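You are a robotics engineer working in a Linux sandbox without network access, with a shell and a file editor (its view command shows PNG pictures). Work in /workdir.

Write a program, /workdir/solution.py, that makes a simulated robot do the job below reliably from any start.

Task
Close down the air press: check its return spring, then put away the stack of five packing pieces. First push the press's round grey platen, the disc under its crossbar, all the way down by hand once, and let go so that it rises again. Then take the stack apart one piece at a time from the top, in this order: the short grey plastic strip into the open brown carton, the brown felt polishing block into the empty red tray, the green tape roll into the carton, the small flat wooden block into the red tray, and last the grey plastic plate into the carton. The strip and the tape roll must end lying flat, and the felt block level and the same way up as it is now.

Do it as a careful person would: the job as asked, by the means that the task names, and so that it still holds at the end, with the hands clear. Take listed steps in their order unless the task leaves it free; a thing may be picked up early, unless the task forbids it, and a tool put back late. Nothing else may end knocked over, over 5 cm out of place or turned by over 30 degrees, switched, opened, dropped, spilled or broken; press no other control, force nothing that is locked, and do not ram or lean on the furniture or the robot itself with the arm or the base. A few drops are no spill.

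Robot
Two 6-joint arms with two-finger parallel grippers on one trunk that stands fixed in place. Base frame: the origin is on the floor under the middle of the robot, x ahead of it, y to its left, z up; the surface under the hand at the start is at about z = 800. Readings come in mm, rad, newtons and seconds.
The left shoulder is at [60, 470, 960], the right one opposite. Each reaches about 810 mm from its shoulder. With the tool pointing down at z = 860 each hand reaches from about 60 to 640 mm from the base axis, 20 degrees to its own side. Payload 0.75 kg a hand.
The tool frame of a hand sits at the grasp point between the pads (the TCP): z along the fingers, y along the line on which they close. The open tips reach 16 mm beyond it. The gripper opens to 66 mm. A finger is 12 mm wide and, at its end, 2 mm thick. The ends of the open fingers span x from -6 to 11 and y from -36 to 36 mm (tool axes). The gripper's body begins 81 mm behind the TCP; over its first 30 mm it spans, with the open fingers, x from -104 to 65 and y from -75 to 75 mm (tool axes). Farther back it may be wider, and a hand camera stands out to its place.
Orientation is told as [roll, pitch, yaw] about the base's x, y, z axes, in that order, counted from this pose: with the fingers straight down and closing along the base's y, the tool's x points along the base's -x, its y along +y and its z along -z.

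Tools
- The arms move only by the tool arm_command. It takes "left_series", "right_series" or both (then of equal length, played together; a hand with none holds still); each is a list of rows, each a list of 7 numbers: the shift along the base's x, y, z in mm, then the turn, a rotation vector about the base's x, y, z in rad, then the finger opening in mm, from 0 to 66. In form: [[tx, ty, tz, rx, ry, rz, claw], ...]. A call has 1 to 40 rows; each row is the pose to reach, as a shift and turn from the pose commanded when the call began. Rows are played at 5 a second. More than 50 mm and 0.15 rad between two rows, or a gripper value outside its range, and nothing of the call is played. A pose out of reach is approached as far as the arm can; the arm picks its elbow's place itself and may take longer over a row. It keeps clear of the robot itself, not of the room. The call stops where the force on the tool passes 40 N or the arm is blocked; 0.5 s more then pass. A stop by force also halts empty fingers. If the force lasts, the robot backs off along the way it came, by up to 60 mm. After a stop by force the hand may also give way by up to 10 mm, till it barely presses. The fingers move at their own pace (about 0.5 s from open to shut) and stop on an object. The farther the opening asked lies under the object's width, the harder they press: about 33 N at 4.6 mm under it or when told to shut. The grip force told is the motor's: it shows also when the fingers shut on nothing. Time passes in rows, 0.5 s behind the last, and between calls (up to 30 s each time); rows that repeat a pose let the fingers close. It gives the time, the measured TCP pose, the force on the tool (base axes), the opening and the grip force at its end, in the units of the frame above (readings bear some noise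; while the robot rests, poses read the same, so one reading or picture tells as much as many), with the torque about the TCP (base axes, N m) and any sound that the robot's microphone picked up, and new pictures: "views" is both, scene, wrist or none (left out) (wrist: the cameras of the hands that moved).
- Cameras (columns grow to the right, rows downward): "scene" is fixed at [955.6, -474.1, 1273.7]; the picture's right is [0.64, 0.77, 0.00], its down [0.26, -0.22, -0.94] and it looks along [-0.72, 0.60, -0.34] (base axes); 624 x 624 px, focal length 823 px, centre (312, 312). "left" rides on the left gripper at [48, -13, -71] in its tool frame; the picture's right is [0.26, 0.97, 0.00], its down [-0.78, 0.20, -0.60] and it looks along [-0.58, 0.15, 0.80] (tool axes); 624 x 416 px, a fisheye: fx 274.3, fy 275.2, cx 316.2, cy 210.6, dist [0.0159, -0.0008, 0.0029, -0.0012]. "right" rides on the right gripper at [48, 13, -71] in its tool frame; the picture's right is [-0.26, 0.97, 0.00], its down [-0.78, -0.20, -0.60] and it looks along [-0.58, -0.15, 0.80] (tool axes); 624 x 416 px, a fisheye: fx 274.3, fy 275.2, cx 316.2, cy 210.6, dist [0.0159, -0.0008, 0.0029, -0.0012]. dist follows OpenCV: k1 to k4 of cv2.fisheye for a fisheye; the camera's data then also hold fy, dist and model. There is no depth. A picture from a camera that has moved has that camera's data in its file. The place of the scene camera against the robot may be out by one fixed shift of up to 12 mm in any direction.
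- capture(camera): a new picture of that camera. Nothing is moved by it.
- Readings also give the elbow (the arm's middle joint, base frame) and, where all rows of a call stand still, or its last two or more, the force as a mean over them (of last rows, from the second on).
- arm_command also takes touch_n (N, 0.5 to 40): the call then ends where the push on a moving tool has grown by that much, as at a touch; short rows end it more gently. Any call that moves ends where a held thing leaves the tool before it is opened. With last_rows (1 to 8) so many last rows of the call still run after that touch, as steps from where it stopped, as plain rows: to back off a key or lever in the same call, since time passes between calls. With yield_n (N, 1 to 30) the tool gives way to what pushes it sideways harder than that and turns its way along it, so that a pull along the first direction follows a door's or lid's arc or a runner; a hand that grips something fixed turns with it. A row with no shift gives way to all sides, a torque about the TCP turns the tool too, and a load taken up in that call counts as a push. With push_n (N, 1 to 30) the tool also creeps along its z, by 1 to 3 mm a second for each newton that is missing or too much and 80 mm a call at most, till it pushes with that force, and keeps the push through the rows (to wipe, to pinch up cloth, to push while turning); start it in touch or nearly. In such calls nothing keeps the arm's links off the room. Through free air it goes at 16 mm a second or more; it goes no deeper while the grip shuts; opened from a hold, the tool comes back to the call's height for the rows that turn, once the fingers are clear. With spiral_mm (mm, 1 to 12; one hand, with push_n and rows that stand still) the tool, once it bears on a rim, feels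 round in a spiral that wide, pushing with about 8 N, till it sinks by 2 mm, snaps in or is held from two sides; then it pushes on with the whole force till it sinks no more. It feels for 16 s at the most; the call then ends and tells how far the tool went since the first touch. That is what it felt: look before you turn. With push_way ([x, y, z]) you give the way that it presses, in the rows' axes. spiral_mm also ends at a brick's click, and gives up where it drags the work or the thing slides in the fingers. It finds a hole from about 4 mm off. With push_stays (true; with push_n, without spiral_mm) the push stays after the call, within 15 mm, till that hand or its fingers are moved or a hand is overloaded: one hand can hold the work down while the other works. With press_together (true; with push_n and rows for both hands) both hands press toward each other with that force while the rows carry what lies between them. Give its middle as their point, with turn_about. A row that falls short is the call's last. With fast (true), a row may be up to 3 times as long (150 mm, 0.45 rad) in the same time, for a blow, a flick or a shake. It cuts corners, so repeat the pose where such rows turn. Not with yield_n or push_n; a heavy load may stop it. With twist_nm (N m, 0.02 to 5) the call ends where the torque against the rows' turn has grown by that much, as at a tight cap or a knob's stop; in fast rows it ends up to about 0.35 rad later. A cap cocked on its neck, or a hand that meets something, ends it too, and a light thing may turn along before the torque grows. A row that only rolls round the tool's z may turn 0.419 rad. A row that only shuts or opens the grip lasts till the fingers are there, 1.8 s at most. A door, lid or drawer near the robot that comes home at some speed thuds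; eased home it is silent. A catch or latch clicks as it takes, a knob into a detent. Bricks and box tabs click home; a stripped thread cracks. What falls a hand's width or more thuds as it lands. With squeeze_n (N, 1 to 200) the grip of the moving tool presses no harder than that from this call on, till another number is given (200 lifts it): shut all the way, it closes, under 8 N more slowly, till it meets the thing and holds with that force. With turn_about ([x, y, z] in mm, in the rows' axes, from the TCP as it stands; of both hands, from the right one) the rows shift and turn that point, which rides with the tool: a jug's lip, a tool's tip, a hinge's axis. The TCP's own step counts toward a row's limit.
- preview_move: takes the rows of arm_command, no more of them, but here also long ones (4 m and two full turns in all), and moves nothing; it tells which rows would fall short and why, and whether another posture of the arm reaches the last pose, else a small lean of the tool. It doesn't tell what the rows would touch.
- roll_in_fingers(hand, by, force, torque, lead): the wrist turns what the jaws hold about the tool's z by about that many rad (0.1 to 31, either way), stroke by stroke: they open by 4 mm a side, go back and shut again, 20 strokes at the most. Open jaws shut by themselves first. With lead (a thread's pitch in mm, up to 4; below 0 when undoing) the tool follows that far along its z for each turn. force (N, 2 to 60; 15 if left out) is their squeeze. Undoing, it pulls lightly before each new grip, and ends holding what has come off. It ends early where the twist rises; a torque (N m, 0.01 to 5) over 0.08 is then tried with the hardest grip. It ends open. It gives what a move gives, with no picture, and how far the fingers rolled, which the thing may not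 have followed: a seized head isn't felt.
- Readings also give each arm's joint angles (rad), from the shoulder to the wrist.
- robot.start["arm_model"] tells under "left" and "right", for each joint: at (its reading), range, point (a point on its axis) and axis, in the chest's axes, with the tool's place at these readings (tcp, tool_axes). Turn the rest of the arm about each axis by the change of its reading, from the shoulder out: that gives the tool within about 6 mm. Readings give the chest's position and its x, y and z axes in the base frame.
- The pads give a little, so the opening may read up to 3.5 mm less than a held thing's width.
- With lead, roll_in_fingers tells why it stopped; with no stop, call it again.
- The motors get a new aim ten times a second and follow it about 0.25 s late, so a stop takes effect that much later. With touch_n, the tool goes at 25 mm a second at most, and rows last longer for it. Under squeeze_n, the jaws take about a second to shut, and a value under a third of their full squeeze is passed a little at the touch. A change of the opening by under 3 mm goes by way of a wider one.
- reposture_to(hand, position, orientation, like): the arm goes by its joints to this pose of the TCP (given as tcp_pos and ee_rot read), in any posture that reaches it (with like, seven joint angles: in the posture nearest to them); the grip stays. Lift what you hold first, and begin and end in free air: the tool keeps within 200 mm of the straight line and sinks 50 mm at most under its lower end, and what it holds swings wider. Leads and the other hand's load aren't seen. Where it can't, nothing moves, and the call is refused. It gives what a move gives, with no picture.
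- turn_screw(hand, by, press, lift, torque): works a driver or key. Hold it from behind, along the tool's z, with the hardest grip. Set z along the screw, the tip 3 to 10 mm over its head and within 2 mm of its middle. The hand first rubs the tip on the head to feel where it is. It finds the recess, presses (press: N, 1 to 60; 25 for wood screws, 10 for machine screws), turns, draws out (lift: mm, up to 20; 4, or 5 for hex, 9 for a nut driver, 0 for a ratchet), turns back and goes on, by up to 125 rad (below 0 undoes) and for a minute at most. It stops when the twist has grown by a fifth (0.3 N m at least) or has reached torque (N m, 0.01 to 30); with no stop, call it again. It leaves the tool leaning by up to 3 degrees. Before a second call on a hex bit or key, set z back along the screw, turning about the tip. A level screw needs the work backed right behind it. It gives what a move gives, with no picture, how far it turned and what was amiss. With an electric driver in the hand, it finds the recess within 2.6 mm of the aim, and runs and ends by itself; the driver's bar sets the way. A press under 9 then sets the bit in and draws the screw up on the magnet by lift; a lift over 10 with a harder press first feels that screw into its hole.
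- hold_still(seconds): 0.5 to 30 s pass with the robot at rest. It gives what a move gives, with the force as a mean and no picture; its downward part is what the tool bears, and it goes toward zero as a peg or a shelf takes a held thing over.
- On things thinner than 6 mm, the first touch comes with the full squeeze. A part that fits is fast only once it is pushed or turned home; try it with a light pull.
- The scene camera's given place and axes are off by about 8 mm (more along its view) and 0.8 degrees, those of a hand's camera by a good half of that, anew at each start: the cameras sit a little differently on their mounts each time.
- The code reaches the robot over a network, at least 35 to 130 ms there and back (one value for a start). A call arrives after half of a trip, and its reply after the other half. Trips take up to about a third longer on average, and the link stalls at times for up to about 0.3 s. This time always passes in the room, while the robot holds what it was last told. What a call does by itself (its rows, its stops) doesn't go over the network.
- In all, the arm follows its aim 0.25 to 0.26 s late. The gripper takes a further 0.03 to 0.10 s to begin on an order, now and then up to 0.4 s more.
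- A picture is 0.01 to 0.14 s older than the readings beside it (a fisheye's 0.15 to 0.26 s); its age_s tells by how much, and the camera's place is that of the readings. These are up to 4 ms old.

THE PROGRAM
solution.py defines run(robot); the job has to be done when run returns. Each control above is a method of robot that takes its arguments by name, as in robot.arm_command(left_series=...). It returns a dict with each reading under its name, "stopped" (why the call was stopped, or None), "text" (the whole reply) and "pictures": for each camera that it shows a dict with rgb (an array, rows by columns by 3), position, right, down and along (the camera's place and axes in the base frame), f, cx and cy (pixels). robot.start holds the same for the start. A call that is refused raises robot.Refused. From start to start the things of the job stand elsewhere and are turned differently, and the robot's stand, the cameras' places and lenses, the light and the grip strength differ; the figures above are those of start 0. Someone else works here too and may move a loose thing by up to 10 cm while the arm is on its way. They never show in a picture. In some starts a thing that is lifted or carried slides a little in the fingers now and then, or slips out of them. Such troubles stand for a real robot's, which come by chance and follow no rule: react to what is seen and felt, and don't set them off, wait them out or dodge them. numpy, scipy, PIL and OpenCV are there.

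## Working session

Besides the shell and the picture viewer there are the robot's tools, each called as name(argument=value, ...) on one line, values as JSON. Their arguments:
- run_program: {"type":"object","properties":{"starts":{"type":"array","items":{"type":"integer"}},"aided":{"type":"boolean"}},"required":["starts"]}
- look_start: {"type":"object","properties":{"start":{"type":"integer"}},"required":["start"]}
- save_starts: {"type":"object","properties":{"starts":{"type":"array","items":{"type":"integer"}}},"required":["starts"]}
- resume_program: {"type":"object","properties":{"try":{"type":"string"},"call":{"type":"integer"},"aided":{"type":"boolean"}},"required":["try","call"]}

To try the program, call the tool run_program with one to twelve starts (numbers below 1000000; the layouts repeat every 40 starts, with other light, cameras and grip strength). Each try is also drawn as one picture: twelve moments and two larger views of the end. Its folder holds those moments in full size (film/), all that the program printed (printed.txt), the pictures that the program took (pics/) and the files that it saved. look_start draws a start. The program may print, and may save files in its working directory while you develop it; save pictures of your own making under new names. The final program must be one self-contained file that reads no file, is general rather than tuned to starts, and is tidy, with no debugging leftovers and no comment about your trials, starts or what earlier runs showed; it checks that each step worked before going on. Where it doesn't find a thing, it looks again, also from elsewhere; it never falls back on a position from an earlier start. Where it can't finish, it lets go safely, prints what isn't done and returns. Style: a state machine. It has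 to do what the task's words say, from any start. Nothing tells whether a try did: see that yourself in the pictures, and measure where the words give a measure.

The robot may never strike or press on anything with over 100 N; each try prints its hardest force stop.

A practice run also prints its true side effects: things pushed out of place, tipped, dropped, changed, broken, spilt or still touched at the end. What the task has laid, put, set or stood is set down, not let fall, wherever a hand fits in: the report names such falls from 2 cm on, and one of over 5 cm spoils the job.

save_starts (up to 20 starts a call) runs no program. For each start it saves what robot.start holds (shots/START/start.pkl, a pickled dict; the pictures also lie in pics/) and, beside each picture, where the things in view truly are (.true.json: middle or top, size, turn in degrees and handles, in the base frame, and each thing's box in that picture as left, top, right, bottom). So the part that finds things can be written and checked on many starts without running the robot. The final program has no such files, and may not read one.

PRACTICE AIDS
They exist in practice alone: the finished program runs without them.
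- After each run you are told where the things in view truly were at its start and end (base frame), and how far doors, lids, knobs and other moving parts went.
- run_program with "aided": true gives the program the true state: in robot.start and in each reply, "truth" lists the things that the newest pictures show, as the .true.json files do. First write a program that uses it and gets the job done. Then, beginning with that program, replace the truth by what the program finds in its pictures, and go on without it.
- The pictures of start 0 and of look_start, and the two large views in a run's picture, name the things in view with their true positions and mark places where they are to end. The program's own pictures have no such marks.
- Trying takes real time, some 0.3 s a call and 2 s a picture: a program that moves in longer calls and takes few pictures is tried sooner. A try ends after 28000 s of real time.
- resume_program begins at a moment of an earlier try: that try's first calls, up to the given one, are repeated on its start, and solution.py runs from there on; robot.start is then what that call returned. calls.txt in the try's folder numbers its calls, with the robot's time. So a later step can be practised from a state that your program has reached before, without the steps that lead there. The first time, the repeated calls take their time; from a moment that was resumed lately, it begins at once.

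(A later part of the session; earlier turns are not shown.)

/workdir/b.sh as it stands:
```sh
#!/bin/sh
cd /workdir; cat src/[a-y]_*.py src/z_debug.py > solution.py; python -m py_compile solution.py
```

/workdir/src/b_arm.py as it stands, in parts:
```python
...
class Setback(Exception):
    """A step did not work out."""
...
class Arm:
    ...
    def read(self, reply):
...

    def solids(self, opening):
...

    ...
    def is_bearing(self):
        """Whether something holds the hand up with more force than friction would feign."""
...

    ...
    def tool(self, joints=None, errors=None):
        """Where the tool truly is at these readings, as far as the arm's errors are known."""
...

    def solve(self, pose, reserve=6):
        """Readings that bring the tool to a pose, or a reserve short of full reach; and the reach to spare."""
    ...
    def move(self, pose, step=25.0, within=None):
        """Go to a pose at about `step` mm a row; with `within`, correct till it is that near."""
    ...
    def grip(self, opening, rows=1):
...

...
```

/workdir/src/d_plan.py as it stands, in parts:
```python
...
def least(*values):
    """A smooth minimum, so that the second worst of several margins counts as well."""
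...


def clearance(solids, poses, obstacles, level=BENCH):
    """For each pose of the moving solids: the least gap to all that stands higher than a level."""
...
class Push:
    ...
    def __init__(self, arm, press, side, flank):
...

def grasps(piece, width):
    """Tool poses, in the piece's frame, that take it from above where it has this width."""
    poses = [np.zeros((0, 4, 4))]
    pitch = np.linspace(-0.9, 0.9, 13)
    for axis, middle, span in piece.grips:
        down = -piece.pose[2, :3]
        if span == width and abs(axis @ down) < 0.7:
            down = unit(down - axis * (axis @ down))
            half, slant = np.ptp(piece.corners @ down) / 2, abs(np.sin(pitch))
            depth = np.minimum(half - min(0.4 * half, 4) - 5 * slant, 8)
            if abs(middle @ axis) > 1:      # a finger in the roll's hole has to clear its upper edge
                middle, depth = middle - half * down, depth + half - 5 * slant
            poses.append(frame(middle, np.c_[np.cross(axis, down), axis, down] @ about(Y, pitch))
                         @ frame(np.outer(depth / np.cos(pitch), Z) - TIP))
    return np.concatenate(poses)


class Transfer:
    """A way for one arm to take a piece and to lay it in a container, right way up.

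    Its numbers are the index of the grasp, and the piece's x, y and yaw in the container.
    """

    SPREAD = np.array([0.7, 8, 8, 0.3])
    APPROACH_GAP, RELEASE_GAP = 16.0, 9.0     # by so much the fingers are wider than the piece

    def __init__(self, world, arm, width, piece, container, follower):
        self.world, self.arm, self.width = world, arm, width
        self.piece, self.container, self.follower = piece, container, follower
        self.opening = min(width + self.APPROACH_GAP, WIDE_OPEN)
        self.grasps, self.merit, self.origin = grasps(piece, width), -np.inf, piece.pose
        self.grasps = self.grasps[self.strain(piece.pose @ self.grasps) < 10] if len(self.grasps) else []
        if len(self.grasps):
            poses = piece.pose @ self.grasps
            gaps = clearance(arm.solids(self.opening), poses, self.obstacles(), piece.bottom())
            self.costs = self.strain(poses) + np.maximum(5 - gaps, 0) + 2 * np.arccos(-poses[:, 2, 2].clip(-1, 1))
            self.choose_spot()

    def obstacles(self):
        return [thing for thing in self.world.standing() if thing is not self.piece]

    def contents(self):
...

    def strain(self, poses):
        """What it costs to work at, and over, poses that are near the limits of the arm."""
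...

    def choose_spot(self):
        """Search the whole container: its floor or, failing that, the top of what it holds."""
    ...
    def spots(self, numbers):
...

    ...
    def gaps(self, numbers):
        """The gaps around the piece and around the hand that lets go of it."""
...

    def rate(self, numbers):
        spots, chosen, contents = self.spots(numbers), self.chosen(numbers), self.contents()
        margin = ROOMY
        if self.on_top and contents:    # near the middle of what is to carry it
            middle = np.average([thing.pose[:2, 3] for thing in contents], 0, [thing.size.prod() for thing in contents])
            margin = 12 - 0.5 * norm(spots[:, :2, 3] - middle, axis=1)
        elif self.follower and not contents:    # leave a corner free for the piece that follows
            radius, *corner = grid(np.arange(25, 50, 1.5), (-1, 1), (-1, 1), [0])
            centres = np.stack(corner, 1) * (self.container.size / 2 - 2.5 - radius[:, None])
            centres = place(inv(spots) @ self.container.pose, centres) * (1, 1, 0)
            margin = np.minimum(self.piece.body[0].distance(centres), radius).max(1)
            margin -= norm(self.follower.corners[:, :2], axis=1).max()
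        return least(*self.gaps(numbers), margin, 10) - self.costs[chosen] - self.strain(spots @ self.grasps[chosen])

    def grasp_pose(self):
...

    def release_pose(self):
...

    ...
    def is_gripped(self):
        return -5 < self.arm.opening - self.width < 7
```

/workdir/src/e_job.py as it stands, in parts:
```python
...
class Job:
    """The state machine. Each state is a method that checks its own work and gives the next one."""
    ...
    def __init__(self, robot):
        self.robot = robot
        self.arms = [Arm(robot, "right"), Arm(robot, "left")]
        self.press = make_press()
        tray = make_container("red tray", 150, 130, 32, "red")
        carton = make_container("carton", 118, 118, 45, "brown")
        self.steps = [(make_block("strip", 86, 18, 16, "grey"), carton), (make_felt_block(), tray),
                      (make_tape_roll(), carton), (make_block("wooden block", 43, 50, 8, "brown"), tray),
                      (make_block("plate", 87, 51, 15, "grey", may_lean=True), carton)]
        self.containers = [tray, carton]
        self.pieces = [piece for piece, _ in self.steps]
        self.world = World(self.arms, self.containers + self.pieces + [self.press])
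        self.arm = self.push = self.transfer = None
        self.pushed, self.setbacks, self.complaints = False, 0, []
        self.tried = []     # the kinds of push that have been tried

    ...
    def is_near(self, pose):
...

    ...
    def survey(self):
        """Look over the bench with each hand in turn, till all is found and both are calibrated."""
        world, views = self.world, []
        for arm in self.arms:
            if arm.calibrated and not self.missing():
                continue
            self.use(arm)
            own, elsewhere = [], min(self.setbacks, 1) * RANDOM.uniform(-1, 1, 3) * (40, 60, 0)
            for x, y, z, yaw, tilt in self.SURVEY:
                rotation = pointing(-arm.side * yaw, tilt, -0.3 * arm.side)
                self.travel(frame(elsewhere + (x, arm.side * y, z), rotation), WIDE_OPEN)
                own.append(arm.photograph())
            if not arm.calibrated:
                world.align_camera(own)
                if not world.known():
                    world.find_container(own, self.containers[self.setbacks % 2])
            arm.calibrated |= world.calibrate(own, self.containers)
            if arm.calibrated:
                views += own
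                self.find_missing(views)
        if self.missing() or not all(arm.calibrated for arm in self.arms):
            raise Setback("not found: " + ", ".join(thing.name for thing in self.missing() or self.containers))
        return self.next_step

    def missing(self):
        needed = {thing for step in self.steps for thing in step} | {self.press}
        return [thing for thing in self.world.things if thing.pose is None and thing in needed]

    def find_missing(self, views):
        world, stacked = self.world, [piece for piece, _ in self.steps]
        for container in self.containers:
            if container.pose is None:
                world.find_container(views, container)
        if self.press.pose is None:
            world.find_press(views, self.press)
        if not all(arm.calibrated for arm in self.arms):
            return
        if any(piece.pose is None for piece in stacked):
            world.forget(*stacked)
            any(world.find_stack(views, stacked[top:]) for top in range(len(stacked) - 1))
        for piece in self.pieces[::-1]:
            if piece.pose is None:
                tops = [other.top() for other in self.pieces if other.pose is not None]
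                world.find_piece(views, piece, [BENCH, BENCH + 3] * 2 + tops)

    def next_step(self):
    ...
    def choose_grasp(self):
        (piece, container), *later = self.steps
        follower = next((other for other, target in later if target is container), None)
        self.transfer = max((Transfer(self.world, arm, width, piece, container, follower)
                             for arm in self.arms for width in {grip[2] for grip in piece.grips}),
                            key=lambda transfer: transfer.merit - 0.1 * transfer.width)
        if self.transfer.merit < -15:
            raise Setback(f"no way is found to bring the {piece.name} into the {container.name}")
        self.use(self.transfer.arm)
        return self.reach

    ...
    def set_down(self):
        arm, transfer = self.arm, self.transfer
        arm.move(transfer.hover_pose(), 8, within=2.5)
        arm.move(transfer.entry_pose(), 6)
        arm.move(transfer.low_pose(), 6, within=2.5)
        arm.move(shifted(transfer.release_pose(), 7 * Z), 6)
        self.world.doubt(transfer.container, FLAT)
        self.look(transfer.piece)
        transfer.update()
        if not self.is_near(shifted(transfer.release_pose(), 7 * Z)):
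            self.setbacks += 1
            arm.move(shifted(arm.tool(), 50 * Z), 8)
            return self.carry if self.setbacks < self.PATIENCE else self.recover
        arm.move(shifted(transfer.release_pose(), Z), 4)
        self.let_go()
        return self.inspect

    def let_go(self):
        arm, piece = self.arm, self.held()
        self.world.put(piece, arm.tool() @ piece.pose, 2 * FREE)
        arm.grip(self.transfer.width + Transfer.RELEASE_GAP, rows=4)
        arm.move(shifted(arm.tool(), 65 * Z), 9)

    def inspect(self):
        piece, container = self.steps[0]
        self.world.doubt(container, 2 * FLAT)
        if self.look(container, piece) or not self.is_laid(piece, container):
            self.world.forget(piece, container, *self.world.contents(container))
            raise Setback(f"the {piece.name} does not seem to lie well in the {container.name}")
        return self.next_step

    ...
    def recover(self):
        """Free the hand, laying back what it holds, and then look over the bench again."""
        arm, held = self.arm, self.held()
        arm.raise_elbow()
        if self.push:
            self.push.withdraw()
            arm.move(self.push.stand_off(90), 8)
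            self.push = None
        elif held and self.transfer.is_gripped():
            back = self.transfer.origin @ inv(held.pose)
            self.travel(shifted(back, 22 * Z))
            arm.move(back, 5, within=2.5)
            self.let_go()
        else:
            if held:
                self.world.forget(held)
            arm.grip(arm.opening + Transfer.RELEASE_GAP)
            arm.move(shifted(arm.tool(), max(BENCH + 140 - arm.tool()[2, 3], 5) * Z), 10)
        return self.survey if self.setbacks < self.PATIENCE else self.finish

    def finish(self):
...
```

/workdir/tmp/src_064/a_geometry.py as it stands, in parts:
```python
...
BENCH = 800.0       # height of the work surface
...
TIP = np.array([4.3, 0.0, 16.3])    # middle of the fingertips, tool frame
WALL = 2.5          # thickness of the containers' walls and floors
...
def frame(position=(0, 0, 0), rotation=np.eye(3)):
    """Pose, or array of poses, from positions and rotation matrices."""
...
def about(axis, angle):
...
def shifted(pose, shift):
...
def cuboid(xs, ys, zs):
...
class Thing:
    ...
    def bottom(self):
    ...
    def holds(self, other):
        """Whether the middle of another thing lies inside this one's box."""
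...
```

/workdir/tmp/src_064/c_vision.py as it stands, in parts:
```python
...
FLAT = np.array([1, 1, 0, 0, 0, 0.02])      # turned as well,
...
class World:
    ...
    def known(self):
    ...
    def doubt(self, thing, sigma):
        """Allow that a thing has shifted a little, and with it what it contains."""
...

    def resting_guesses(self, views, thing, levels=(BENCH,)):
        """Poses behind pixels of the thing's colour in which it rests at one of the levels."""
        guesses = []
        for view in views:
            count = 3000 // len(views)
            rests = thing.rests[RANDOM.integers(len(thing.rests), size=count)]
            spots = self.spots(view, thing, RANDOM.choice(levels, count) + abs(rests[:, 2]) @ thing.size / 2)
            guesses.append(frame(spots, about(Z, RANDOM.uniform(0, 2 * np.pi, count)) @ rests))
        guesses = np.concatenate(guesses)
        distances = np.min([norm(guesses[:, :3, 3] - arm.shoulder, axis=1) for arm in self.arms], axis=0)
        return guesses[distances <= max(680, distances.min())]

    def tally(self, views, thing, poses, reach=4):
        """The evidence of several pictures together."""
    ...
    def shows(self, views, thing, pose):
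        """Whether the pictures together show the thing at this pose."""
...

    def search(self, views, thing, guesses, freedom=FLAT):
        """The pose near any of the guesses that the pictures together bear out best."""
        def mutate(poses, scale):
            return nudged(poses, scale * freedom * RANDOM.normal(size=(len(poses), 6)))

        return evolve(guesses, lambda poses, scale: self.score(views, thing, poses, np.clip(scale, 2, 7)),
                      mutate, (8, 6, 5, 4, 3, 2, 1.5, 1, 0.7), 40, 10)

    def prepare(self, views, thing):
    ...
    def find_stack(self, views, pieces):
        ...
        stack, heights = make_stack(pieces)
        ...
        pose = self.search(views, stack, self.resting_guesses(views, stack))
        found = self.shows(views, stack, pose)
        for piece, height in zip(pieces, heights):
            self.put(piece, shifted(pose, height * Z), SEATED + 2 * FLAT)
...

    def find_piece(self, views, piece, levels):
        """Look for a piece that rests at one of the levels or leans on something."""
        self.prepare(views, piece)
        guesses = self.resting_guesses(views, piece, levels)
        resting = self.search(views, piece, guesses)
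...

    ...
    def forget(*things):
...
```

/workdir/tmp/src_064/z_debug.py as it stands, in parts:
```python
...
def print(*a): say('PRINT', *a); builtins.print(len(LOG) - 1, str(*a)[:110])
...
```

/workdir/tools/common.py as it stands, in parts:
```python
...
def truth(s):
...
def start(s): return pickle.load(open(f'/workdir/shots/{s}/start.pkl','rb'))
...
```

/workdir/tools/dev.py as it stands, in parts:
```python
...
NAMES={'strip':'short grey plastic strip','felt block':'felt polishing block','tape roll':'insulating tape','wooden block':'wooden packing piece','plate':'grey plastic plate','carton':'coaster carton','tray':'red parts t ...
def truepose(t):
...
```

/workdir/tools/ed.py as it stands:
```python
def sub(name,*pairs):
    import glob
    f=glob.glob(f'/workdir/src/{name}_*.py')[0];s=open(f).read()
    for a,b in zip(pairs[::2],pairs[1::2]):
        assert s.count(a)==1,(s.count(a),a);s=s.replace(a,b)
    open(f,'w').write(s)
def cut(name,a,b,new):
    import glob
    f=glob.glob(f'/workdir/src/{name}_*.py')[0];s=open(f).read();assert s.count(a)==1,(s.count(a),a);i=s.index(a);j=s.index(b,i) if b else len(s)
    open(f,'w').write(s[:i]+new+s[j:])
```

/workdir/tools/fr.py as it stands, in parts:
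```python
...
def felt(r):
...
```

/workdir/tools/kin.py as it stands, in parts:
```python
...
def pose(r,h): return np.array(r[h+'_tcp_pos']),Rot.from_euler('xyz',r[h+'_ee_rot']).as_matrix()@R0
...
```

View /workdir/runs/066_start294/film.png

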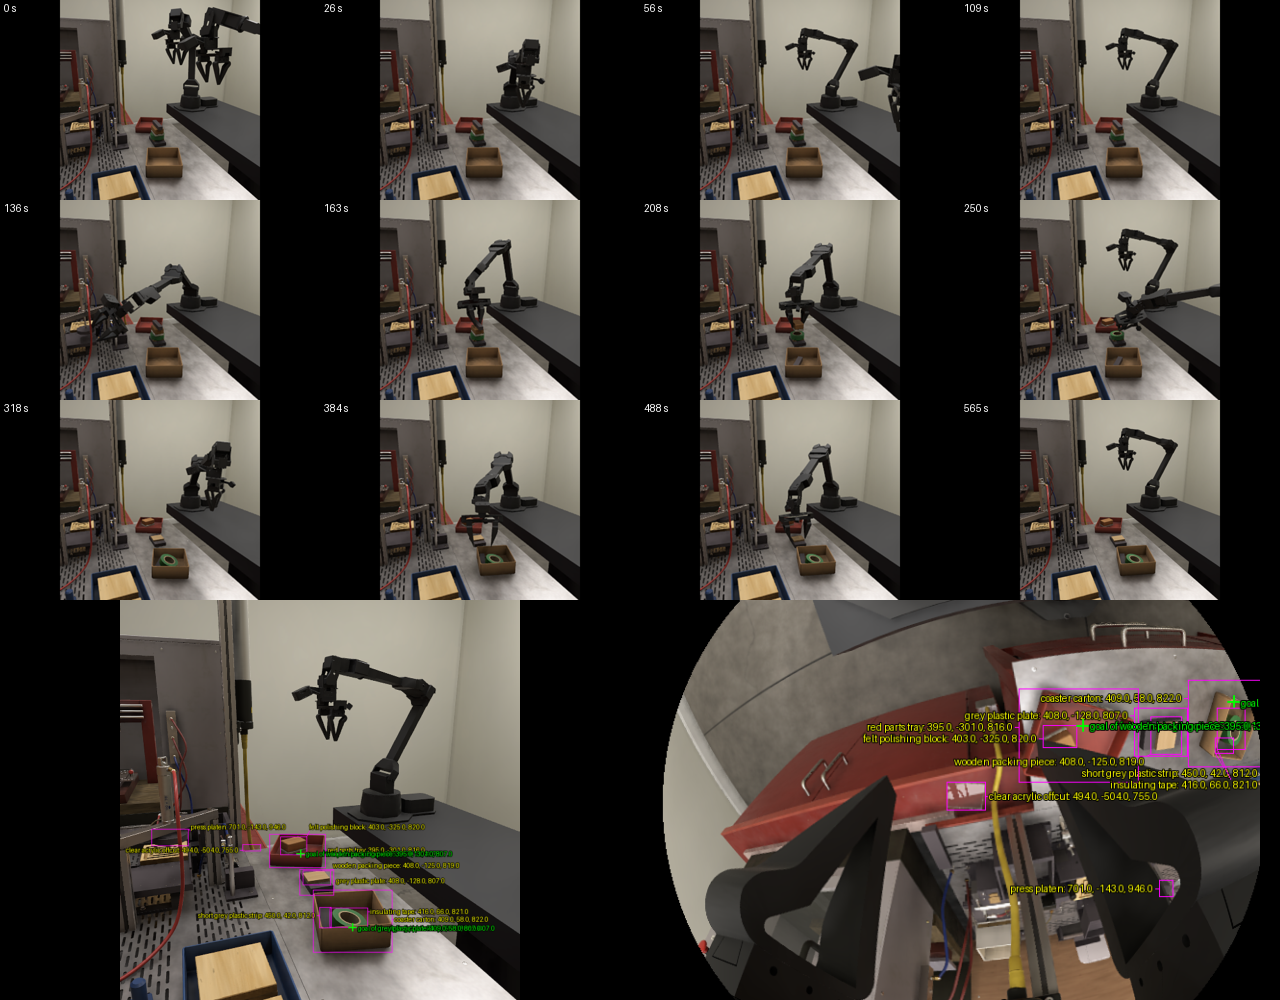

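```bash
cd /workdir && grep 'PLAN\|laid' runs/066_start294/notes.txt | head -6 | cut -c1-220; python tools/mv.py 066_start294 92 104 | cut -c1-170;  python tools/mv.py 066_start294 159 167 | cut -c1-170; grep '^117 locate' runs/066_start294/notes.txt | cut -c1-120; python tools/rep.py 066_start294 94 100 104 161
```

```text
40 PLAN strip right w18 m3.3 [ 407.6 -136.5  895.9] y90 t34
60  laid [475.5  51.5 811.7] y53 t0 cont [453.8  54.4 822.5] y160 t0 off [-2.1  1.7  1.1 -0.3 -0.4 -2.3] gaps [8.6 5.2] t188
60 PLAN felt block right w40 m8.6 [ 408.  -136.7  866.4] y-91 t0
79  laid [ 392.  -333.2  820.7] y-162 t3 cont [ 388.8 -303.9  816. ] y66 t0 off [ 0.4 -0.4  1.9 -2.   2.3  0. ] gaps [12.1 12.3] t231
80 PLAN tape roll left w12 m-0.9 [ 384.  -139.3  848.4] y-75 t43
117 PLAN wooden block right w43 m1.0 [432.5  60.5 835.3] y59 t26
92 /2 pic [ 386.7 -145.4  855.1] t43 spare49 hand22 piece [ 405.5 -132.3  855. ] gap 22 F [ 12. -19.  -6.] w16 
93 /17  [418.3  49.4 877.7] t43 spare134 hand26 piece [440.8  53.6 877.5] gap 23 F [ 15. -12.  -7.] w15 
94 /2 pic [419.8  50.1 877.6] t43 spare135 hand26 piece [442.3  54.3 877.3] gap 23 F [ 15. -13.  -6.] w15 
95 /3  [418.9  53.2 874.3] t43 spare139 hand24 piece [441.4  57.6 874.4] gap 20 F [ 16. -10.  -6.] w15 
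96 /3  [418.9  53.1 872.5] t43 spare140 hand23 piece [441.4  57.4 872.7] gap 18 F [-2.  3.  4.] w15 
97 /8  [417.9  51.7 838.7] t43 spare144 hand3 piece [440.3  56.2 838.7] gap 9 F [1. 1. 5.] w15 
98 /5  [408.   60.8 839. ] t43 spare149 hand-1 piece [430.5  65.1 838.9] gap 1 F [ 15. -12.  -7.] w15 
99 /6  [413.6  59.  832.9] t44 spare139 hand-3 piece [436.   63.8 833.2] gap 4 F [ 7. -4. 12.] w15 
100 /2 pic [412.4  59.9 830.2] t44 spare139 hand-4 piece [434.8  64.3 830.4] gap 2 F [ 5. -4. 12.] w15 
101 /7  [415.5  58.4 825.8] t44 spare147 hand-5 piece [438.1  62.  826.2] gap -3 F [-8.  6. 19.] w15 
102 /6  [415.2  60.6 819.7] t43 spare148 hand-4 piece [437.8  64.2 819.9] gap -3 F [-8.  6. 17.] w20 
103 /10  [411.5  63.6 873. ] t42 spare146 hand21 piece [434.1  66.8 873.3] gap 19 F [  1.  -2. -10.] w21 
104 /2 pic [413.   62.8 875.9] t42 spare145 hand28  F [ 0. -1. -9.] w21 
159 /2 pic [ 406.4 -132.   837.8] t9 spare85 hand19 piece [ 406.7 -131.   841.3] gap 17 F [ -0.  -1. -10.] w50 
160 /30  [ 387.2 -271.3  853.4] t6 spare202 hand23 piece [ 387.1 -272.1  857. ] gap 17 F [15.  8. -5.] w50 
161 /2 pic [ 386.7 -273.9  851.4] t6 spare202 hand24 piece [ 386.6 -274.6  855.2] gap 15 F [14.  8. -4.] w50 
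162 /3  [ 388.1 -273.9  850.7] t6 spare197 hand24 piece [ 388.  -274.7  854.5] gap 14 F [14.  7. -4.] w50 
163 /7  [ 393.4 -270.1  842.7] t7 spare175 hand18 piece [ 393.1 -271.   846.4] gap 12 F [-0. -2. 31.] w50 
164 /5  [ 394.2 -270.3  842.7] t8 spare174 hand18 piece [ 394.  -271.1  846.5] gap 12 F [-8. -4. 28.] w50 
165 /8  [ 398.8 -268.2  838.8] t9 spare163 hand14 piece [ 398.5 -269.2  842.5] gap 9 F [-1. -0.  0.] w50 stopped in row 8 (right hand): the force on the tool passed 
166 /32  [ 409.1 -132.2  836.8] t7 spare83 hand19 piece [ 409.5 -131.4  840.5] gap 17 F [4. 4. 5.] w50 
167 /7  [ 407.4 -132.5  811.1] t7 spare92 hand-1 piece [ 407.8 -131.7  814.9] gap -1 F [3. 3. 4.] w50 
117 locate red tray 5 True [ 388.9 -303.6  816. ] y66 t0 [742. 857.]
117 locate red tray 5 True [ 388.9 -303.6  816. ] y66 t0 [742. 857.]
117 locate red tray 5 True [ 388.9 -303.5  816. ] y66 t0 [738. 855.]
117 locate carton 5 False [ 403.6 -334.8  822.5] y156 t0 [ 19. 502.]
117 locate carton 5 True [434.3  67.9 822.5] y-111 t0 [859. 914.]
117 locate carton 5 True [433.9  67.5 822.5] y-21 t0 [857. 914.]
117 locate carton 5 True [434.   67.4 822.5] y-21 t0 [863. 914.]
117 locate carton 5 True [434.4  67.7 822.5] y-21 t0 [860. 913.]
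117 locate stack 5 True [434.1  63.2 821. ] y149 t0 [431. 676.]
117 locate tape roll 5 True [434.1  63.2 832.5] y149 t0 [393. 430.]
117 locate strip 5 True [425.  -98.2 811. ] y180 t0 [447. 800.]
```

View /workdir/tmp/a.png

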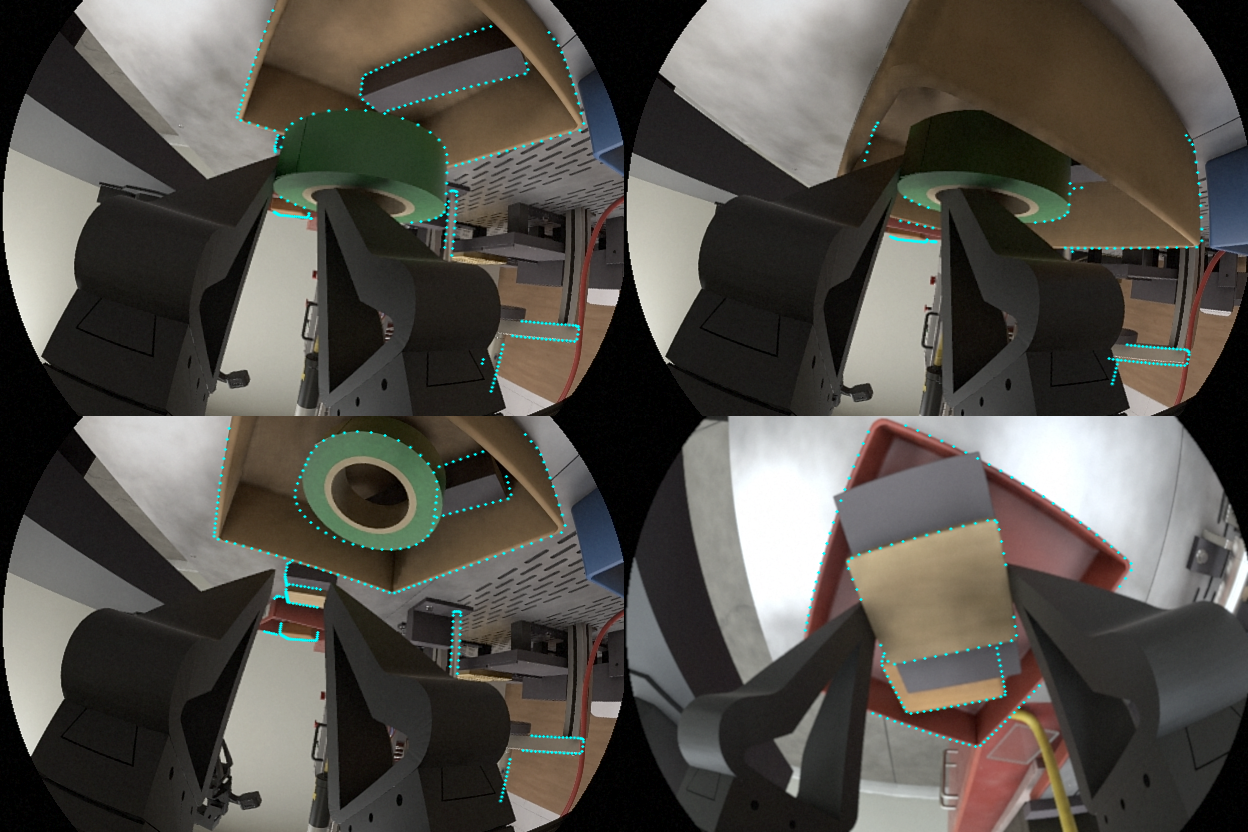

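```bash
cd /workdir && cat tools/t9.py; ls tools; ls shots | tr '\n' ' '; grep -l "Transfer(" tools/*.py tmp/*.py | head
```

```text
exec(open('/workdir/tools/dev.py').read())
CASES=[('left',(651,-43)),('left',(651,-93)),('right',(651,-93)),('right',(651,-143)),('right',(701,-143)),('right',(701,-93)),('right',(751,-193))]
COMBOS=[(1,1),(-1,1),(1,-1),(-1,-1)]
if len(sys.argv)>1: exec(sys.argv[1])
for hnd,xy in CASES:
  for sd,fl in COMBOS:
    a=Arm(types.SimpleNamespace(start=start(0)),hnd);press=make_press();press.pose=frame(xy+(800,));t0=time.time()
    p=Push(a,press,sd,fl);P=p.poses(p.CHECKS[0],p.STROKE*p.CHECKS[1]);z=P[[2,-1],:3,2]
    w=[]
    for i,h in enumerate(a.solids(66)):
        for j,b in enumerate(press.body):
            c=clearance([h],P,[types.SimpleNamespace(pose=press.pose,body=[b])],862);w.append((round(float(c.min()),1),i,j,int(c.argmin())))
    print(hnd[0],xy,'%.1f'%p.merit,p.numbers[:3].round(),np.degrees(p.numbers[3:]).round(),'tilt',np.degrees(np.arccos(-z[:,2])).round(),' '.join('%.1f:%d-%d@%d'%x for x in sorted(w)[:4]),flush=True)
carve.py
colstat.py
common.py
dev.py
ed.py
fit_finger.py
fit_global.py
fit_kin.py
fit_press.py
fit_press2.py
fit_run.py
fit_scene.py
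fit_starts.py
fitk.py
fr.py
fr2.py
gripov.py
ik.py
ik2.py
ik3.py
ik4.py
kin.py
lagdata.py
mkres.py
mkres2.py
mkres3.py
mrep.py
mv.py
r.sh
rep.py
s.sh
t1.py
t10.py
t11.py
t12.py
t13.py
t14.py
t15.py
t16.py
t17.py
t18.py
t19.py
t2.py
t20.py
t21.py
t22.py
t23.py
t24.py
t25.py
t26.py
t27.py
t28.py
t29.py
t3.py
t30.py
t31.py
t32.py
t33.py
t34.py
t35.py
t36.py
t37.py
t4.py
t5.py
t6.py
t7.py
t8.py
t9.py
vis.py
0 1 10 11 12 13 14 15 16 17 18 19 2 20 21 22 23 24 25 26 27 28 29 3 4 5 6 7 8 9 tools/t14.py
tmp/p1.py
```

```bash
cd /workdir && cat tools/t14.py; cat tools/common.py | head -30
```

```text
exec(open('/workdir/tools/dev.py').read())
for s in map(int,sys.argv[1:]):
    T=truth(s);R=types.SimpleNamespace(start=start(s));arms=[Arm(R,h) for h in('right','left')]
    tray,carton=make_container('tray',150,130,32,'red'),make_container('carton',118,118,45,'brown')
    pieces=[make_block('strip',86,18,16,'grey'),make_felt_block(),make_tape_roll(),make_block('wooden block',43,50,8,'brown'),make_block('plate',87,51,15,'grey')]
    W=World(arms,[tray,carton,make_press()]+pieces)
    try:
        for t in W.things: t.pose=truepose(T[NAMES[t.name]])
    except KeyError as e: print(s,e);continue
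    out=[];t0=time.time()
    for i,(p,c) in enumerate(zip(pieces,[carton,tray]*3)):
        tr=max((Transfer(W,a,w,p,c,pieces[i+2] if i<3 else None) for a in arms for w in {g[2] for g in p.grips}),key=lambda t:t.merit-.1*t.width)
        G,P=tr.grasp_pose(),tr.release_pose()
        out.append('%s w%d m%.1f t%.0f g%.0f,%.0f sp%.0f,%.0f%s'%(tr.arm.name[0],tr.width,tr.merit,np.degrees(np.arccos(-G[2,2].clip(-1,1))),*np.ravel(tr.gaps(tr.numbers[None])),tr.arm.solve(G)[1],tr.arm.solve(P)[1],' top'*tr.on_top));p.pose=tr.spots(tr.numbers)
    print(s,' | '.join(out),'%.0fs'%(time.time()-t0),flush=True)
import json,pickle,glob,os,numpy as np
def truth(s):
    T={}
    for c in ('scene','left','right'):
        for t in json.load(open(f'/workdir/shots/{s}/pics/000_{c}.true.json'))['things']:
            T.setdefault(t['name'],t)
    return T
def start(s): return pickle.load(open(f'/workdir/shots/{s}/start.pkl','rb'))
def project(p,X):
    X=np.atleast_2d(np.asarray(X,float))-np.asarray(p['position'])
    x,y,z=X@np.asarray(p['right']),X@np.asarray(p['down']),X@np.asarray(p['along'])
    if p.get('model')=='fisheye':
        r=np.hypot(x,y);th=np.arctan2(r,z);k=p['dist']
        td=th*(1+k[0]*th**2+k[1]*th**4+k[2]*th**6+k[3]*th**8)
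        return np.c_[p['cx']+p['f']*td*x/r,p['cy']+p['fy']*td*y/r]
    return np.c_[p['cx']+p['f']*x/z,p['cy']+p['f']*y/z]
```

```bash
cd /workdir && cat > tmp/p3.py <<'E'
exec(open('/workdir/tools/dev.py').read())
def setup(s):
    T=truth(s);job=Job(types.SimpleNamespace(start=start(s)));NAMES['red tray']=NAMES['tray']
    for t in job.world.things: t.pose=truepose(T[NAMES[t.name]])
    return job
def show(tr):
    G,P=tr.grasp_pose(),tr.release_pose()
    return '%s m%.1f t%.0f g%.0f,%.0f sp%.0f,%.0f'%(tr.arm.name[0],tr.merit,np.degrees(np.arccos(-G[2,2].clip(-1,1))),*np.ravel(tr.gaps(tr.numbers[None])),tr.arm.solve(G)[1],tr.arm.solve(P)[1])
if __name__=='__main__':
  real_grid=grid
  for s in map(int,sys.argv[1:]):
    try: job=setup(s)
    except KeyError as e: print(s,e);continue
    W=job.world;strip,felt,tape=job.pieces[:3];carton=job.containers[1];felt0=felt.pose;p0=strip.pose;print(s,p0[:2,3],carton.pose[:2,3]);t0=time.time()
    for c in [None]+list(itertools.product((-1,1),(-1,1))):
        grid=(lambda *a: real_grid(a[0],[c[0]],[c[1]],[0]) if len(a)==4 else real_grid(*a)) if c else real_grid
        strip.pose=p0;felt.pose=felt0
        a=max((Transfer(W,a,18,strip,carton,tape) for a in job.arms),key=lambda t:t.merit);o=show(a)
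        strip.pose=a.spots(a.numbers);felt.pose=None
        print('  ',o,'||',' | '.join(show(t) for t in [Transfer(W,a,12,tape,carton,None) for a in job.arms] if t.merit>-20))
    print(time.time()-t0)
E
python tmp/p3.py 14 19 2 23 3 13
```

```text
14 [ 410. -130.] [452.  58.]
   r m3.4 t34 g9,6 sp168,52 || r m0.4 t34 g4,3 sp93,37 | l m0.1 t43 g3,2 sp54,54
   r m3.4 t34 g9,6 sp168,53 || r m0.3 t34 g3,3 sp127,42 | l m-0.7 t34 g5,3 sp22,95
   r m3.4 t34 g9,6 sp168,48 || r m0.2 t43 g2,3 sp62,45 | l m4.0 t43 g6,8 sp47,68
   r m0.3 t34 g9,2 sp168,56 || r m2.3 t34 g5,5 sp76,45 | l m0.2 t34 g6,5 sp19,90
   r m0.3 t34 g10,3 sp168,54 || r m1.9 t34 g7,5 sp35,34 | l m5.3 t43 g8,9 sp47,54
9.967199563980103
19 [ 460. -180.] [496.  -3.]
   r m4.2 t26 g10,7 sp142,51 || r m0.9 t43 g5,3 sp87,53
   r m1.0 t26 g6,3 sp142,55 || r m2.1 t34 g5,4 sp82,47
   r m4.2 t26 g10,7 sp142,50 || r m0.9 t43 g5,3 sp42,53
   r m1.0 t26 g6,3 sp142,57 || r m3.1 t34 g7,5 sp111,42
   r m4.2 t26 g9,7 sp142,48 || r m2.5 t34 g6,6 sp149,37
5.622683048248291
2 [ 410. -130.] [448.  25.]
   r m4.2 t26 g10,7 sp159,61 || r m2.1 t34 g6,5 sp181,36 | l m0.1 t43 g4,2 sp53,52
   r m1.0 t26 g7,3 sp159,65 || r m2.6 t34 g7,4 sp127,46 | l m-0.2 t34 g5,4 sp22,65
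   r m4.2 t26 g10,7 sp159,60 || r m1.2 t26 g5,5 sp154,25 | l m-0.3 t43 g4,2 sp43,46
   r m1.0 t26 g5,3 sp159,69 || r m3.8 t34 g7,6 sp76,47 | l m4.3 t43 g7,8 sp45,39
   r m4.2 t26 g10,6 sp159,58 || r m2.2 t34 g5,5 sp126,39 | l m3.5 t43 g6,6 sp47,42
10.933181524276733
23 [ 410. -130.] [454.  59.]
   r m3.0 t34 g9,6 sp169,43 || r m1.5 t34 g5,3 sp95,46 | l m3.8 t43 g6,8 sp47,41
   r m0.1 t34 g9,2 sp169,45 || r m2.3 t34 g7,6 sp53,31 | l m0.7 t43 g4,3 sp47,127
   r m2.4 t34 g10,5 sp169,37 || r m1.9 t34 g6,6 sp137,29 | l m0.1 t43 g3,2 sp53,141
   r m0.3 t34 g9,2 sp169,45 || r m3.0 t34 g7,5 sp147,46 | l m5.2 t43 g8,8 sp45,41
   r m3.1 t34 g9,6 sp169,43 || r m1.6 t34 g5,3 sp79,45 | l m3.8 t43 g6,8 sp47,43
9.851487636566162
3 [410. -80.] [466.  76.]
   l m2.0 t34 g9,6 sp39,90 || r m0.8 t34 g5,3 sp152,39 | l m4.4 t34 g6,8 sp63,109
   l m2.1 t34 g9,6 sp39,103 || r m-0.4 t43 g2,2 sp148,50 | l m3.4 t26 g6,8 sp37,123
   l m2.1 t34 g9,6 sp39,90 || r m0.8 t34 g5,3 sp152,39 | l m4.2 t34 g6,8 sp57,110
   l m-1.0 t34 g9,2 sp39,80 || r m1.2 t34 g4,5 sp84,37 | l m4.5 t26 g8,10 sp27,99
   l m2.1 t34 g9,6 sp39,80 || r m-0.3 t34 g3,1 sp59,57 | l m3.5 t34 g6,6 sp63,50
11.086093664169312
13 [360. -80.] [375.  99.]
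   r m3.5 t26 g8,7 sp164,41 || r m-0.0 t43 g4,2 sp160,59 | l m4.9 t26 g6,13 sp59,40
   l m3.3 t34 g9,5 sp69,154 || r m-0.3 t34 g4,1 sp104,65 | l m5.0 t26 g6,11 sp67,54
   r m3.5 t26 g8,7 sp164,41 || r m-0.8 t34 g2,2 sp93,36 | l m4.9 t26 g6,13 sp59,41
   l m3.3 t34 g9,5 sp69,137 || r m0.4 t26 g2,2 sp145,61 | l m5.1 t26 g6,14 sp63,75
   r m3.5 t26 g8,7 sp164,41 || r m0.0 t43 g3,2 sp62,53 | l m5.0 t26 g6,11 sp57,90
10.886874437332153
```

```bash
cd /workdir && cat > tmp/e.py <<'E'
from ed import *
sub('d','''    Its numbers are the index of the grasp, and the piece's x, y and yaw in the container.
''','''    Its numbers are the index of the grasp, and the piece's x, y and yaw in the container. If a
    follower is given, a corner of the container is left free for that piece.
''',
'''    def __init__(self, world, arm, width, piece, container, follower):
''','''    def __init__(self, world, arm, width, piece, container, follower=None, corner=None):
''',
'''        self.piece, self.container, self.follower = piece, container, follower
''','''        self.piece, self.container, self.follower, self.corner = piece, container, follower, corner
''',
'''        elif self.follower and not contents:    # leave a corner free for the piece that follows
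            radius, *corner = grid(np.arange(25, 50, 1.5), (-1, 1), (-1, 1), [0])
            centres = np.stack(corner, 1) * (self.container.size / 2 - 2.5 - radius[:, None])
''','''        elif self.follower:
            radius = np.arange(25, 50, 1.5)
            centres = self.corner * (self.container.size / 2 - WALL - radius[:, None])
''',
'''        return -5 < self.arm.opening - self.width < 7
''','''        return -5 < self.arm.opening - self.width < 7


def plan_transfer(world, piece, container, follower):
    """The best transfer of a piece, with an eye on the one that is to follow it into the container."""
    def best(thing, *reserve):
        return max((Transfer(world, arm, width, thing, container, *reserve)
                    for arm in world.arms for width in {grip[2] for grip in thing.grips}),
                   key=lambda transfer: transfer.merit - 0.4 * transfer.width)

    if not follower or set(world.contents(container)) - {piece}:
        return best(piece)
    outlooks = {}
    for corner in cuboid((-1, 1), (-1, 1), [0]):
        transfer = best(piece, follower, corner)
        if transfer.merit == -np.inf:
            return transfer
        piece.pose = transfer.spots(transfer.numbers)
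        outlooks[transfer] = least(transfer.merit, max(best(follower).merit, -20))
        piece.pose = transfer.origin
        if outlooks[transfer] > 5:
            break
    return max(outlooks, key=outlooks.get)
''')
cut('e','        self.transfer = max((Transfer(','        if self.transfer.merit < -15','''        self.transfer = plan_transfer(self.world, piece, container, follower)
''')
cut('e','        if not self.is_near(shifted(transfer.release_pose(), 7 * Z)):','    def let_go(self):','''        if self.is_near(shifted(transfer.release_pose(), 7 * Z)) and not arm.is_bearing():
            arm.move(shifted(transfer.release_pose(), Z), 4)
            if (arm.tool() - transfer.release_pose())[2, 3] < 8:
                self.let_go()
                return self.inspect
        self.setbacks += 1      # something is in the way: try again, and every other time with a new grasp
        arm.move(shifted(arm.tool(), 50 * Z), 8)
        return self.carry if self.setbacks % 2 else self.recover

''')
E
PYTHONPATH=tools python tmp/e.py; cat > tmp/p4.py <<'E'
__name__='x';exec(open('/workdir/tmp/p3.py').read())
for s in map(int,sys.argv[1:]):
    try: job=setup(s)
    except KeyError as e: print(s,e);continue
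    out=[];t0=time.time()
    for i,(p,c) in enumerate(job.steps):
        tr=plan_transfer(job.world,p,c,job.pieces[i+2] if i<3 else None);out.append(show(tr));p.pose=tr.spots(tr.numbers)
    print(s,' | '.join(out),'%.0fs'%(time.time()-t0),flush=True)
E
python tmp/p4.py 14 14 19 19 2 23 3 13
```

```text
14 r m3.3 t34 g8,6 sp168,52 | r m8.6 t0 g12,12 sp109,178 | r m-0.0 t34 g3,2 sp95,53 | r m9.2 t9 g13,12 sp137,171 | r m3.2 t34 g6,7 sp127,52 16s
14 r m0.3 t34 g9,3 sp168,56 | r m8.6 t0 g12,12 sp103,178 | r m2.2 t34 g5,4 sp157,43 | r m9.2 t9 g12,13 sp86,171 | r m4.6 t34 g8,9 sp127,52 17s
19 r m1.0 t26 g6,3 sp142,55 | r m8.6 t0 g12,12 sp97,159 | r m2.1 t34 g5,4 sp149,45 | r m9.2 t9 g12,12 sp134,122 | r m5.8 t26 g10,10 sp155,48 13s
19 r m1.0 t26 g6,3 sp142,55 | r m8.6 t0 g12,12 sp97,159 | r m1.3 t34 g3,4 sp129,56 | r m9.2 t9 g13,12 sp76,122 | r m5.7 t26 g10,10 sp52,48 12s
2 r m1.0 t26 g7,3 sp159,65 | r m8.6 t0 g12,12 sp103,193 | r m2.4 t34 g6,5 sp147,39 | r m9.2 t9 g12,12 sp86,217 | r m5.7 t26 g9,9 sp137,57 23s
23 r m3.1 t34 g9,5 sp169,43 | r m8.6 t0 g12,12 sp108,149 | l m3.8 t43 g6,7 sp47,45 | r m9.2 t9 g12,12 sp137,106 | r m3.8 t34 g8,8 sp125,47 21s
3 l m2.1 t34 g9,6 sp39,102 | r m8.6 t0 g12,12 sp73,158 | l m3.4 t26 g6,8 sp37,121 | r m9.0 t17 g13,13 sp114,56 | l m4.9 t34 g8,9 sp48,84 25s
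13 r m3.5 t26 g8,7 sp164,41 | r m8.6 t0 g13,11 sp105,190 | l m4.6 t26 g6,8 sp62,69 | r m9.1 t9 g12,13 sp85,217 | l m5.4 t26 g9,9 sp53,101 24s
```

```bash
cd /workdir && cat > tmp/e.py <<'E'
from ed import *
cut('d','def grasps(piece, width):','class Transfer:','''def grasps(piece, width):
    """Tool poses, in the piece's frame, that take it from above where it has this width."""
    poses = [np.zeros((0, 4, 4))]
    pitch = np.linspace(-0.9, 0.9, 19)
    down = min((side * axis for axis in (X, Y, Z) for side in (-1, 1)), key=piece.pose[2, :3].dot)
    half, slant = np.ptp(piece.corners @ down) / 2, abs(np.sin(pitch))
    for axis, middle, span in piece.grips:
        if span == width and abs(axis @ down) < 0.1:
            depth = np.minimum(half - min(0.4 * half, 4) - 5 * slant, 8)
            if abs(middle @ axis) > 1:      # a finger in the roll's hole has to clear its upper edge
                middle, depth = middle - half * down, depth + half - 5 * slant
            poses.append(frame(middle, np.c_[np.cross(axis, down), axis, down] @ about(Y, pitch))
                         @ frame(np.outer(depth / np.cos(pitch), Z) - TIP))
    return np.concatenate(poses)


''')
cut('d','        self.grasps, self.merit, self.origin = grasps(','    def obstacles(self):','''        self.merit, self.origin = -np.inf, piece.pose
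        options = grasps(piece, width)
        options = options[self.strain(piece.pose @ options) < 10] if len(options) else []
        if len(options):
            self.weigh(options)
            self.choose_spot()

    def weigh(self, options):
        """Cost the grasps. Of those that the piece's symmetry makes alike, keep the cheapest."""
        poses = self.piece.pose @ options
        gaps = clearance(self.arm.solids(self.opening), poses, self.obstacles(), self.piece.bottom())
        costs = self.strain(poses) + np.maximum(5 - gaps, 0) + 2 * np.arccos(-poses[:, 2, 2].clip(-1, 1))
        order = np.argsort(costs)
        kept = order[np.unique(inv(options[order])[:, [1, 0, 2], 2:].round(3), axis=0, return_index=True)[1]]
        self.grasps, self.costs = options[kept], costs[kept]

''')
E
PYTHONPATH=tools python tmp/e.py; python tmp/p4.py 14 14 19 19 2 23 3 13
```

```text
14 r m0.5 t29 g4,3 sp165,43 | r m8.6 t0 g12,12 sp103,178 | r m1.8 t34 g4,4 sp154,45 | r m9.2 t6 g12,12 sp93,174 | r m4.7 t34 g9,8 sp127,53 21s
14 r m0.4 t29 g4,4 sp165,43 | r m8.6 t0 g12,12 sp103,178 | r m1.9 t34 g5,4 sp154,43 | r m9.1 t11 g12,13 sp78,170 | r m4.9 t34 g8,9 sp127,52 21s
19 r m0.9 t23 g5,3 sp137,46 | r m8.6 t0 g12,12 sp97,159 | r m1.2 t29 g4,3 sp110,45 | r m9.2 t6 g13,12 sp85,120 | r m4.9 t29 g8,8 sp160,57 13s
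19 r m0.9 t23 g5,3 sp137,47 | r m8.6 t0 g12,12 sp97,159 | r m1.8 t34 g6,4 sp129,45 | r m9.3 t6 g13,12 sp85,120 | r m5.9 t29 g10,9 sp160,58 13s
2 r m1.0 t23 g8,3 sp152,54 | r m8.6 t0 g12,12 sp103,193 | r m2.3 t34 g6,5 sp86,36 | r m9.2 t6 g12,12 sp93,204 | r m5.3 t23 g9,9 sp144,47 24s
23 r m0.3 t34 g9,2 sp169,46 | r m8.6 t0 g12,12 sp103,149 | l m4.9 t46 g8,8 sp54,39 | r m9.2 t6 g12,12 sp93,104 | r m4.7 t40 g8,8 sp131,55 21s
3 l m-0.7 t40 g5,2 sp55,52 | r m8.5 t0 g13,12 sp67,158 | l m5.0 t29 g7,7 sp47,103 | r m9.0 t17 g12,14 sp114,60 | l m5.3 t34 g8,9 sp48,111 24s
13 l m3.9 t29 g11,6 sp51,154 | r m8.6 t0 g12,12 sp98,191 | l m5.1 t23 g6,12 sp52,75 | r m9.2 t6 g12,12 sp92,198 | l m5.5 t23 g8,9 sp51,82 24s
```

```bash
cd /workdir && cat > tmp/e.py <<'E'
from ed import *
sub('d','''        gaps = clearance(self.arm.solids(self.opening), poses, self.obstacles(), self.piece.bottom())
''','''        around = [thing for thing in self.obstacles() if thing.bottom() < self.piece.pose[2, 3]]
        gaps = clearance(self.arm.solids(self.opening), poses, around, self.piece.bottom())
''')
E
PYTHONPATH=tools python tmp/e.py; python tmp/p4.py 14 14 19 19 > tmp/o1 & python tmp/p4.py 2 23 3 13 > tmp/o2; wait; cat tmp/o1 tmp/o2
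```

```text
14 r m3.4 t34 g9,6 sp168,48 | r m8.6 t0 g12,12 sp103,178 | l m3.6 t40 g6,6 sp46,78 | r m9.2 t6 g12,12 sp93,174 | r m4.2 t34 g8,8 sp127,51 23s
14 r m3.3 t34 g9,5 sp168,46 | r m8.6 t0 g12,12 sp103,178 | l m3.6 t40 g6,6 sp46,77 | r m9.1 t11 g12,13 sp78,170 | r m4.2 t34 g8,9 sp127,51 22s
19 r m4.1 t29 g11,7 sp148,56 | r m8.6 t0 g12,12 sp97,159 | r m2.5 t34 g6,6 sp129,37 | r m9.2 t6 g13,12 sp85,120 | r m4.9 t29 g8,8 sp160,55 14s
19 r m4.1 t29 g10,6 sp148,54 | r m8.6 t0 g12,12 sp97,159 | r m1.7 t29 g5,4 sp110,37 | r m9.3 t6 g13,12 sp85,120 | r m4.9 t29 g8,9 sp160,55 13s
2 r m4.4 t23 g9,7 sp152,47 | r m8.6 t0 g12,12 sp103,193 | r m3.0 t34 g6,5 sp86,44 | r m9.2 t6 g12,12 sp93,204 | r m5.0 t23 g9,9 sp144,46 26s
23 r m3.0 t34 g10,5 sp169,43 | r m8.6 t0 g12,12 sp103,149 | l m3.1 t40 g6,6 sp46,39 | r m9.2 t6 g12,12 sp93,126 | r m3.7 t40 g7,8 sp131,54 22s
3 l m2.0 t34 g8,5 sp39,87 | r m8.6 t0 g12,12 sp67,158 | l m4.9 t29 g6,10 sp54,107 | r m9.0 t11 g12,13 sp106,49 | l m5.0 t34 g8,9 sp48,85 25s
13 r m4.0 t29 g12,6 sp154,47 | r m8.6 t0 g12,12 sp98,191 | l m5.0 t23 g6,11 sp59,110 | r m9.2 t6 g12,12 sp92,198 | l m5.2 t29 g8,9 sp62,97 24s
```

```bash
cd /workdir && cat > tmp/e.py <<'E'
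from ed import *
sub('c','''    def resting_guesses(self, views, thing, levels=(BENCH,)):
        """Poses behind pixels of the thing's colour in which it rests at one of the levels."""
''','''    def resting_guesses(self, views, thing, levels=(BENCH,), near=None):
        """Poses at one of the levels, behind pixels of the thing's colour, in reach or near a given pose."""
''',
'''        distances = np.min([norm(guesses[:, :3, 3] - arm.shoulder, axis=1) for arm in self.arms], axis=0)
        return guesses[distances <= max(680, distances.min())]
''','''        centres, radius = ([arm.shoulder for arm in self.arms], 680) if near is None else ([near[:3, 3]], 70)
        distances = np.min([norm(guesses[:, :3, 3] - centre, axis=1) for centre in centres], axis=0)
        return guesses[distances <= max(radius, distances.min())]
''',
'''    def search(self, views''','''    def belies(self, views, thing):
        """Whether the pictures together show that the thing is not where it is thought to be."""
        self.prepare(views, thing)
        borne, shown = self.tally(views, thing, thing.pose[None])[:, 0]
        return shown > 3 * self.IN_VIEW and borne < 0.35 * shown

    def search(self, views''',
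'''        found = self.shows(views, stack, pose)
''','''        stack.pose = pose
        found = self.shows(views, stack, pose) and not any(thing.holds(stack) for thing in self.known())
''',
'''    def find_piece(self, views, piece, levels):''','''    def find_piece(self, views, piece, levels, near):''',
'''self.resting_guesses(views, piece, levels)''','''self.resting_guesses(views, piece, levels, near)''')
sub('e','''            if arm.calibrated and not self.missing():
                continue
''','''            if views and arm.calibrated and world.known() == world.things:
                break
''',
'''        if self.missing() or not all(arm.calibrated for arm in self.arms):
            raise Setback("not found: " + ", ".join(thing.name for thing in self.missing() or self.containers))
        return self.next_step

    def missing(self):
        needed = {thing for step in self.steps for thing in step} | {self.press}
        return [thing for thing in self.world.things if thing.pose is None and thing in needed]
''','''        missing = {self.press}.union(*self.steps) - set(world.known())
        if missing or not all(arm.calibrated for arm in self.arms):
            raise Setback("not found: " + ", ".join(thing.name for thing in missing or self.containers))
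        return self.next_step
''',
'''        world, stacked = self.world, [piece for piece, _ in self.steps]
''','''        world, stacked = self.world, [piece for piece, _ in self.steps]
        world.forget(*[thing for thing in world.known() if self.setbacks and world.belies(views, thing)])
''',
'''        if any(piece.pose is None for piece in stacked):
''','''        if any(piece.pose is None for piece in stacked[1:]):
''',
'''                world.find_piece(views, piece, [BENCH, BENCH + 3] * 2 + tops)
''','''                near = None if piece in stacked else self.homes[piece].pose
                world.find_piece(views, piece, [BENCH, BENCH + 3] * 2 + tops, near)
''',
'''        self.containers = [tray, carton]
        self.pieces = [piece for piece, _ in self.steps]
''','''        self.containers, self.homes = [tray, carton], dict(self.steps)
        self.pieces = list(self.homes)
''',
'''            self.world.forget(piece, container, *self.world.contents(container))
''','''            self.world.forget(piece)
''',
'''        return self.survey if self.setbacks < self.PATIENCE else self.finish
''','''        for thing in set(self.world.known()) - {self.press}:
            self.world.doubt(thing, 2 * FLAT)
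        return self.survey if self.setbacks < self.PATIENCE else self.finish
''')
E
PYTHONPATH=tools python tmp/e.py; ./b.sh; cat tools/mkres3.py; grep -l "find_missing" tools/*.py tmp/*.py | tail -4
```

```text
# mkres3.py RUN CALL exp.py : state from the last snapshot at or before CALL
import sys,pickle,subprocess,numpy as np
run,call,f=sys.argv[1:4]
S=pickle.load(open(f'/workdir/runs/{run}/snap.pkl','rb'));n=S[max(k for k in S if k[0]<=int(call) and k[1]=='post')]
L=lambda x:[L(y) for y in x] if isinstance(x,list) else x.tolist() if hasattr(x,'tolist') else x
open('/workdir/tmp/_e.py','w').write(f'''ST={ {k:L(v) for k,v in n.items()}!r}
def mkjob(robot):
    now=robot.start;robot.start=S0;job=Job(robot);robot.start=now;w=job.world;w.cov=np.array(ST['cov'])
    for a,e,c,l in zip(w.arms,ST['errors'],ST['cast'],ST['last']):
        a.errors=np.array(e);a.lens.cast=np.float32(c);a.last_look=np.array(l);a.read(now);a.calibrated=True;a.aim=a.joints-a.lag(a.joints,0);a.claw=min(a.opening,66)
    for t,p,h in zip(w.things,ST['poses'],ST['holders']): t.pose=None if p is None else np.array(p);t.holder=next((a for a in w.arms if a.name==h),None)
    job.steps=job.steps[5-ST['steps']:];return job
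'''+open(f).read())
subprocess.run(['python','/workdir/tools/mkres.py',run,'/workdir/tmp/_e.py'])
```

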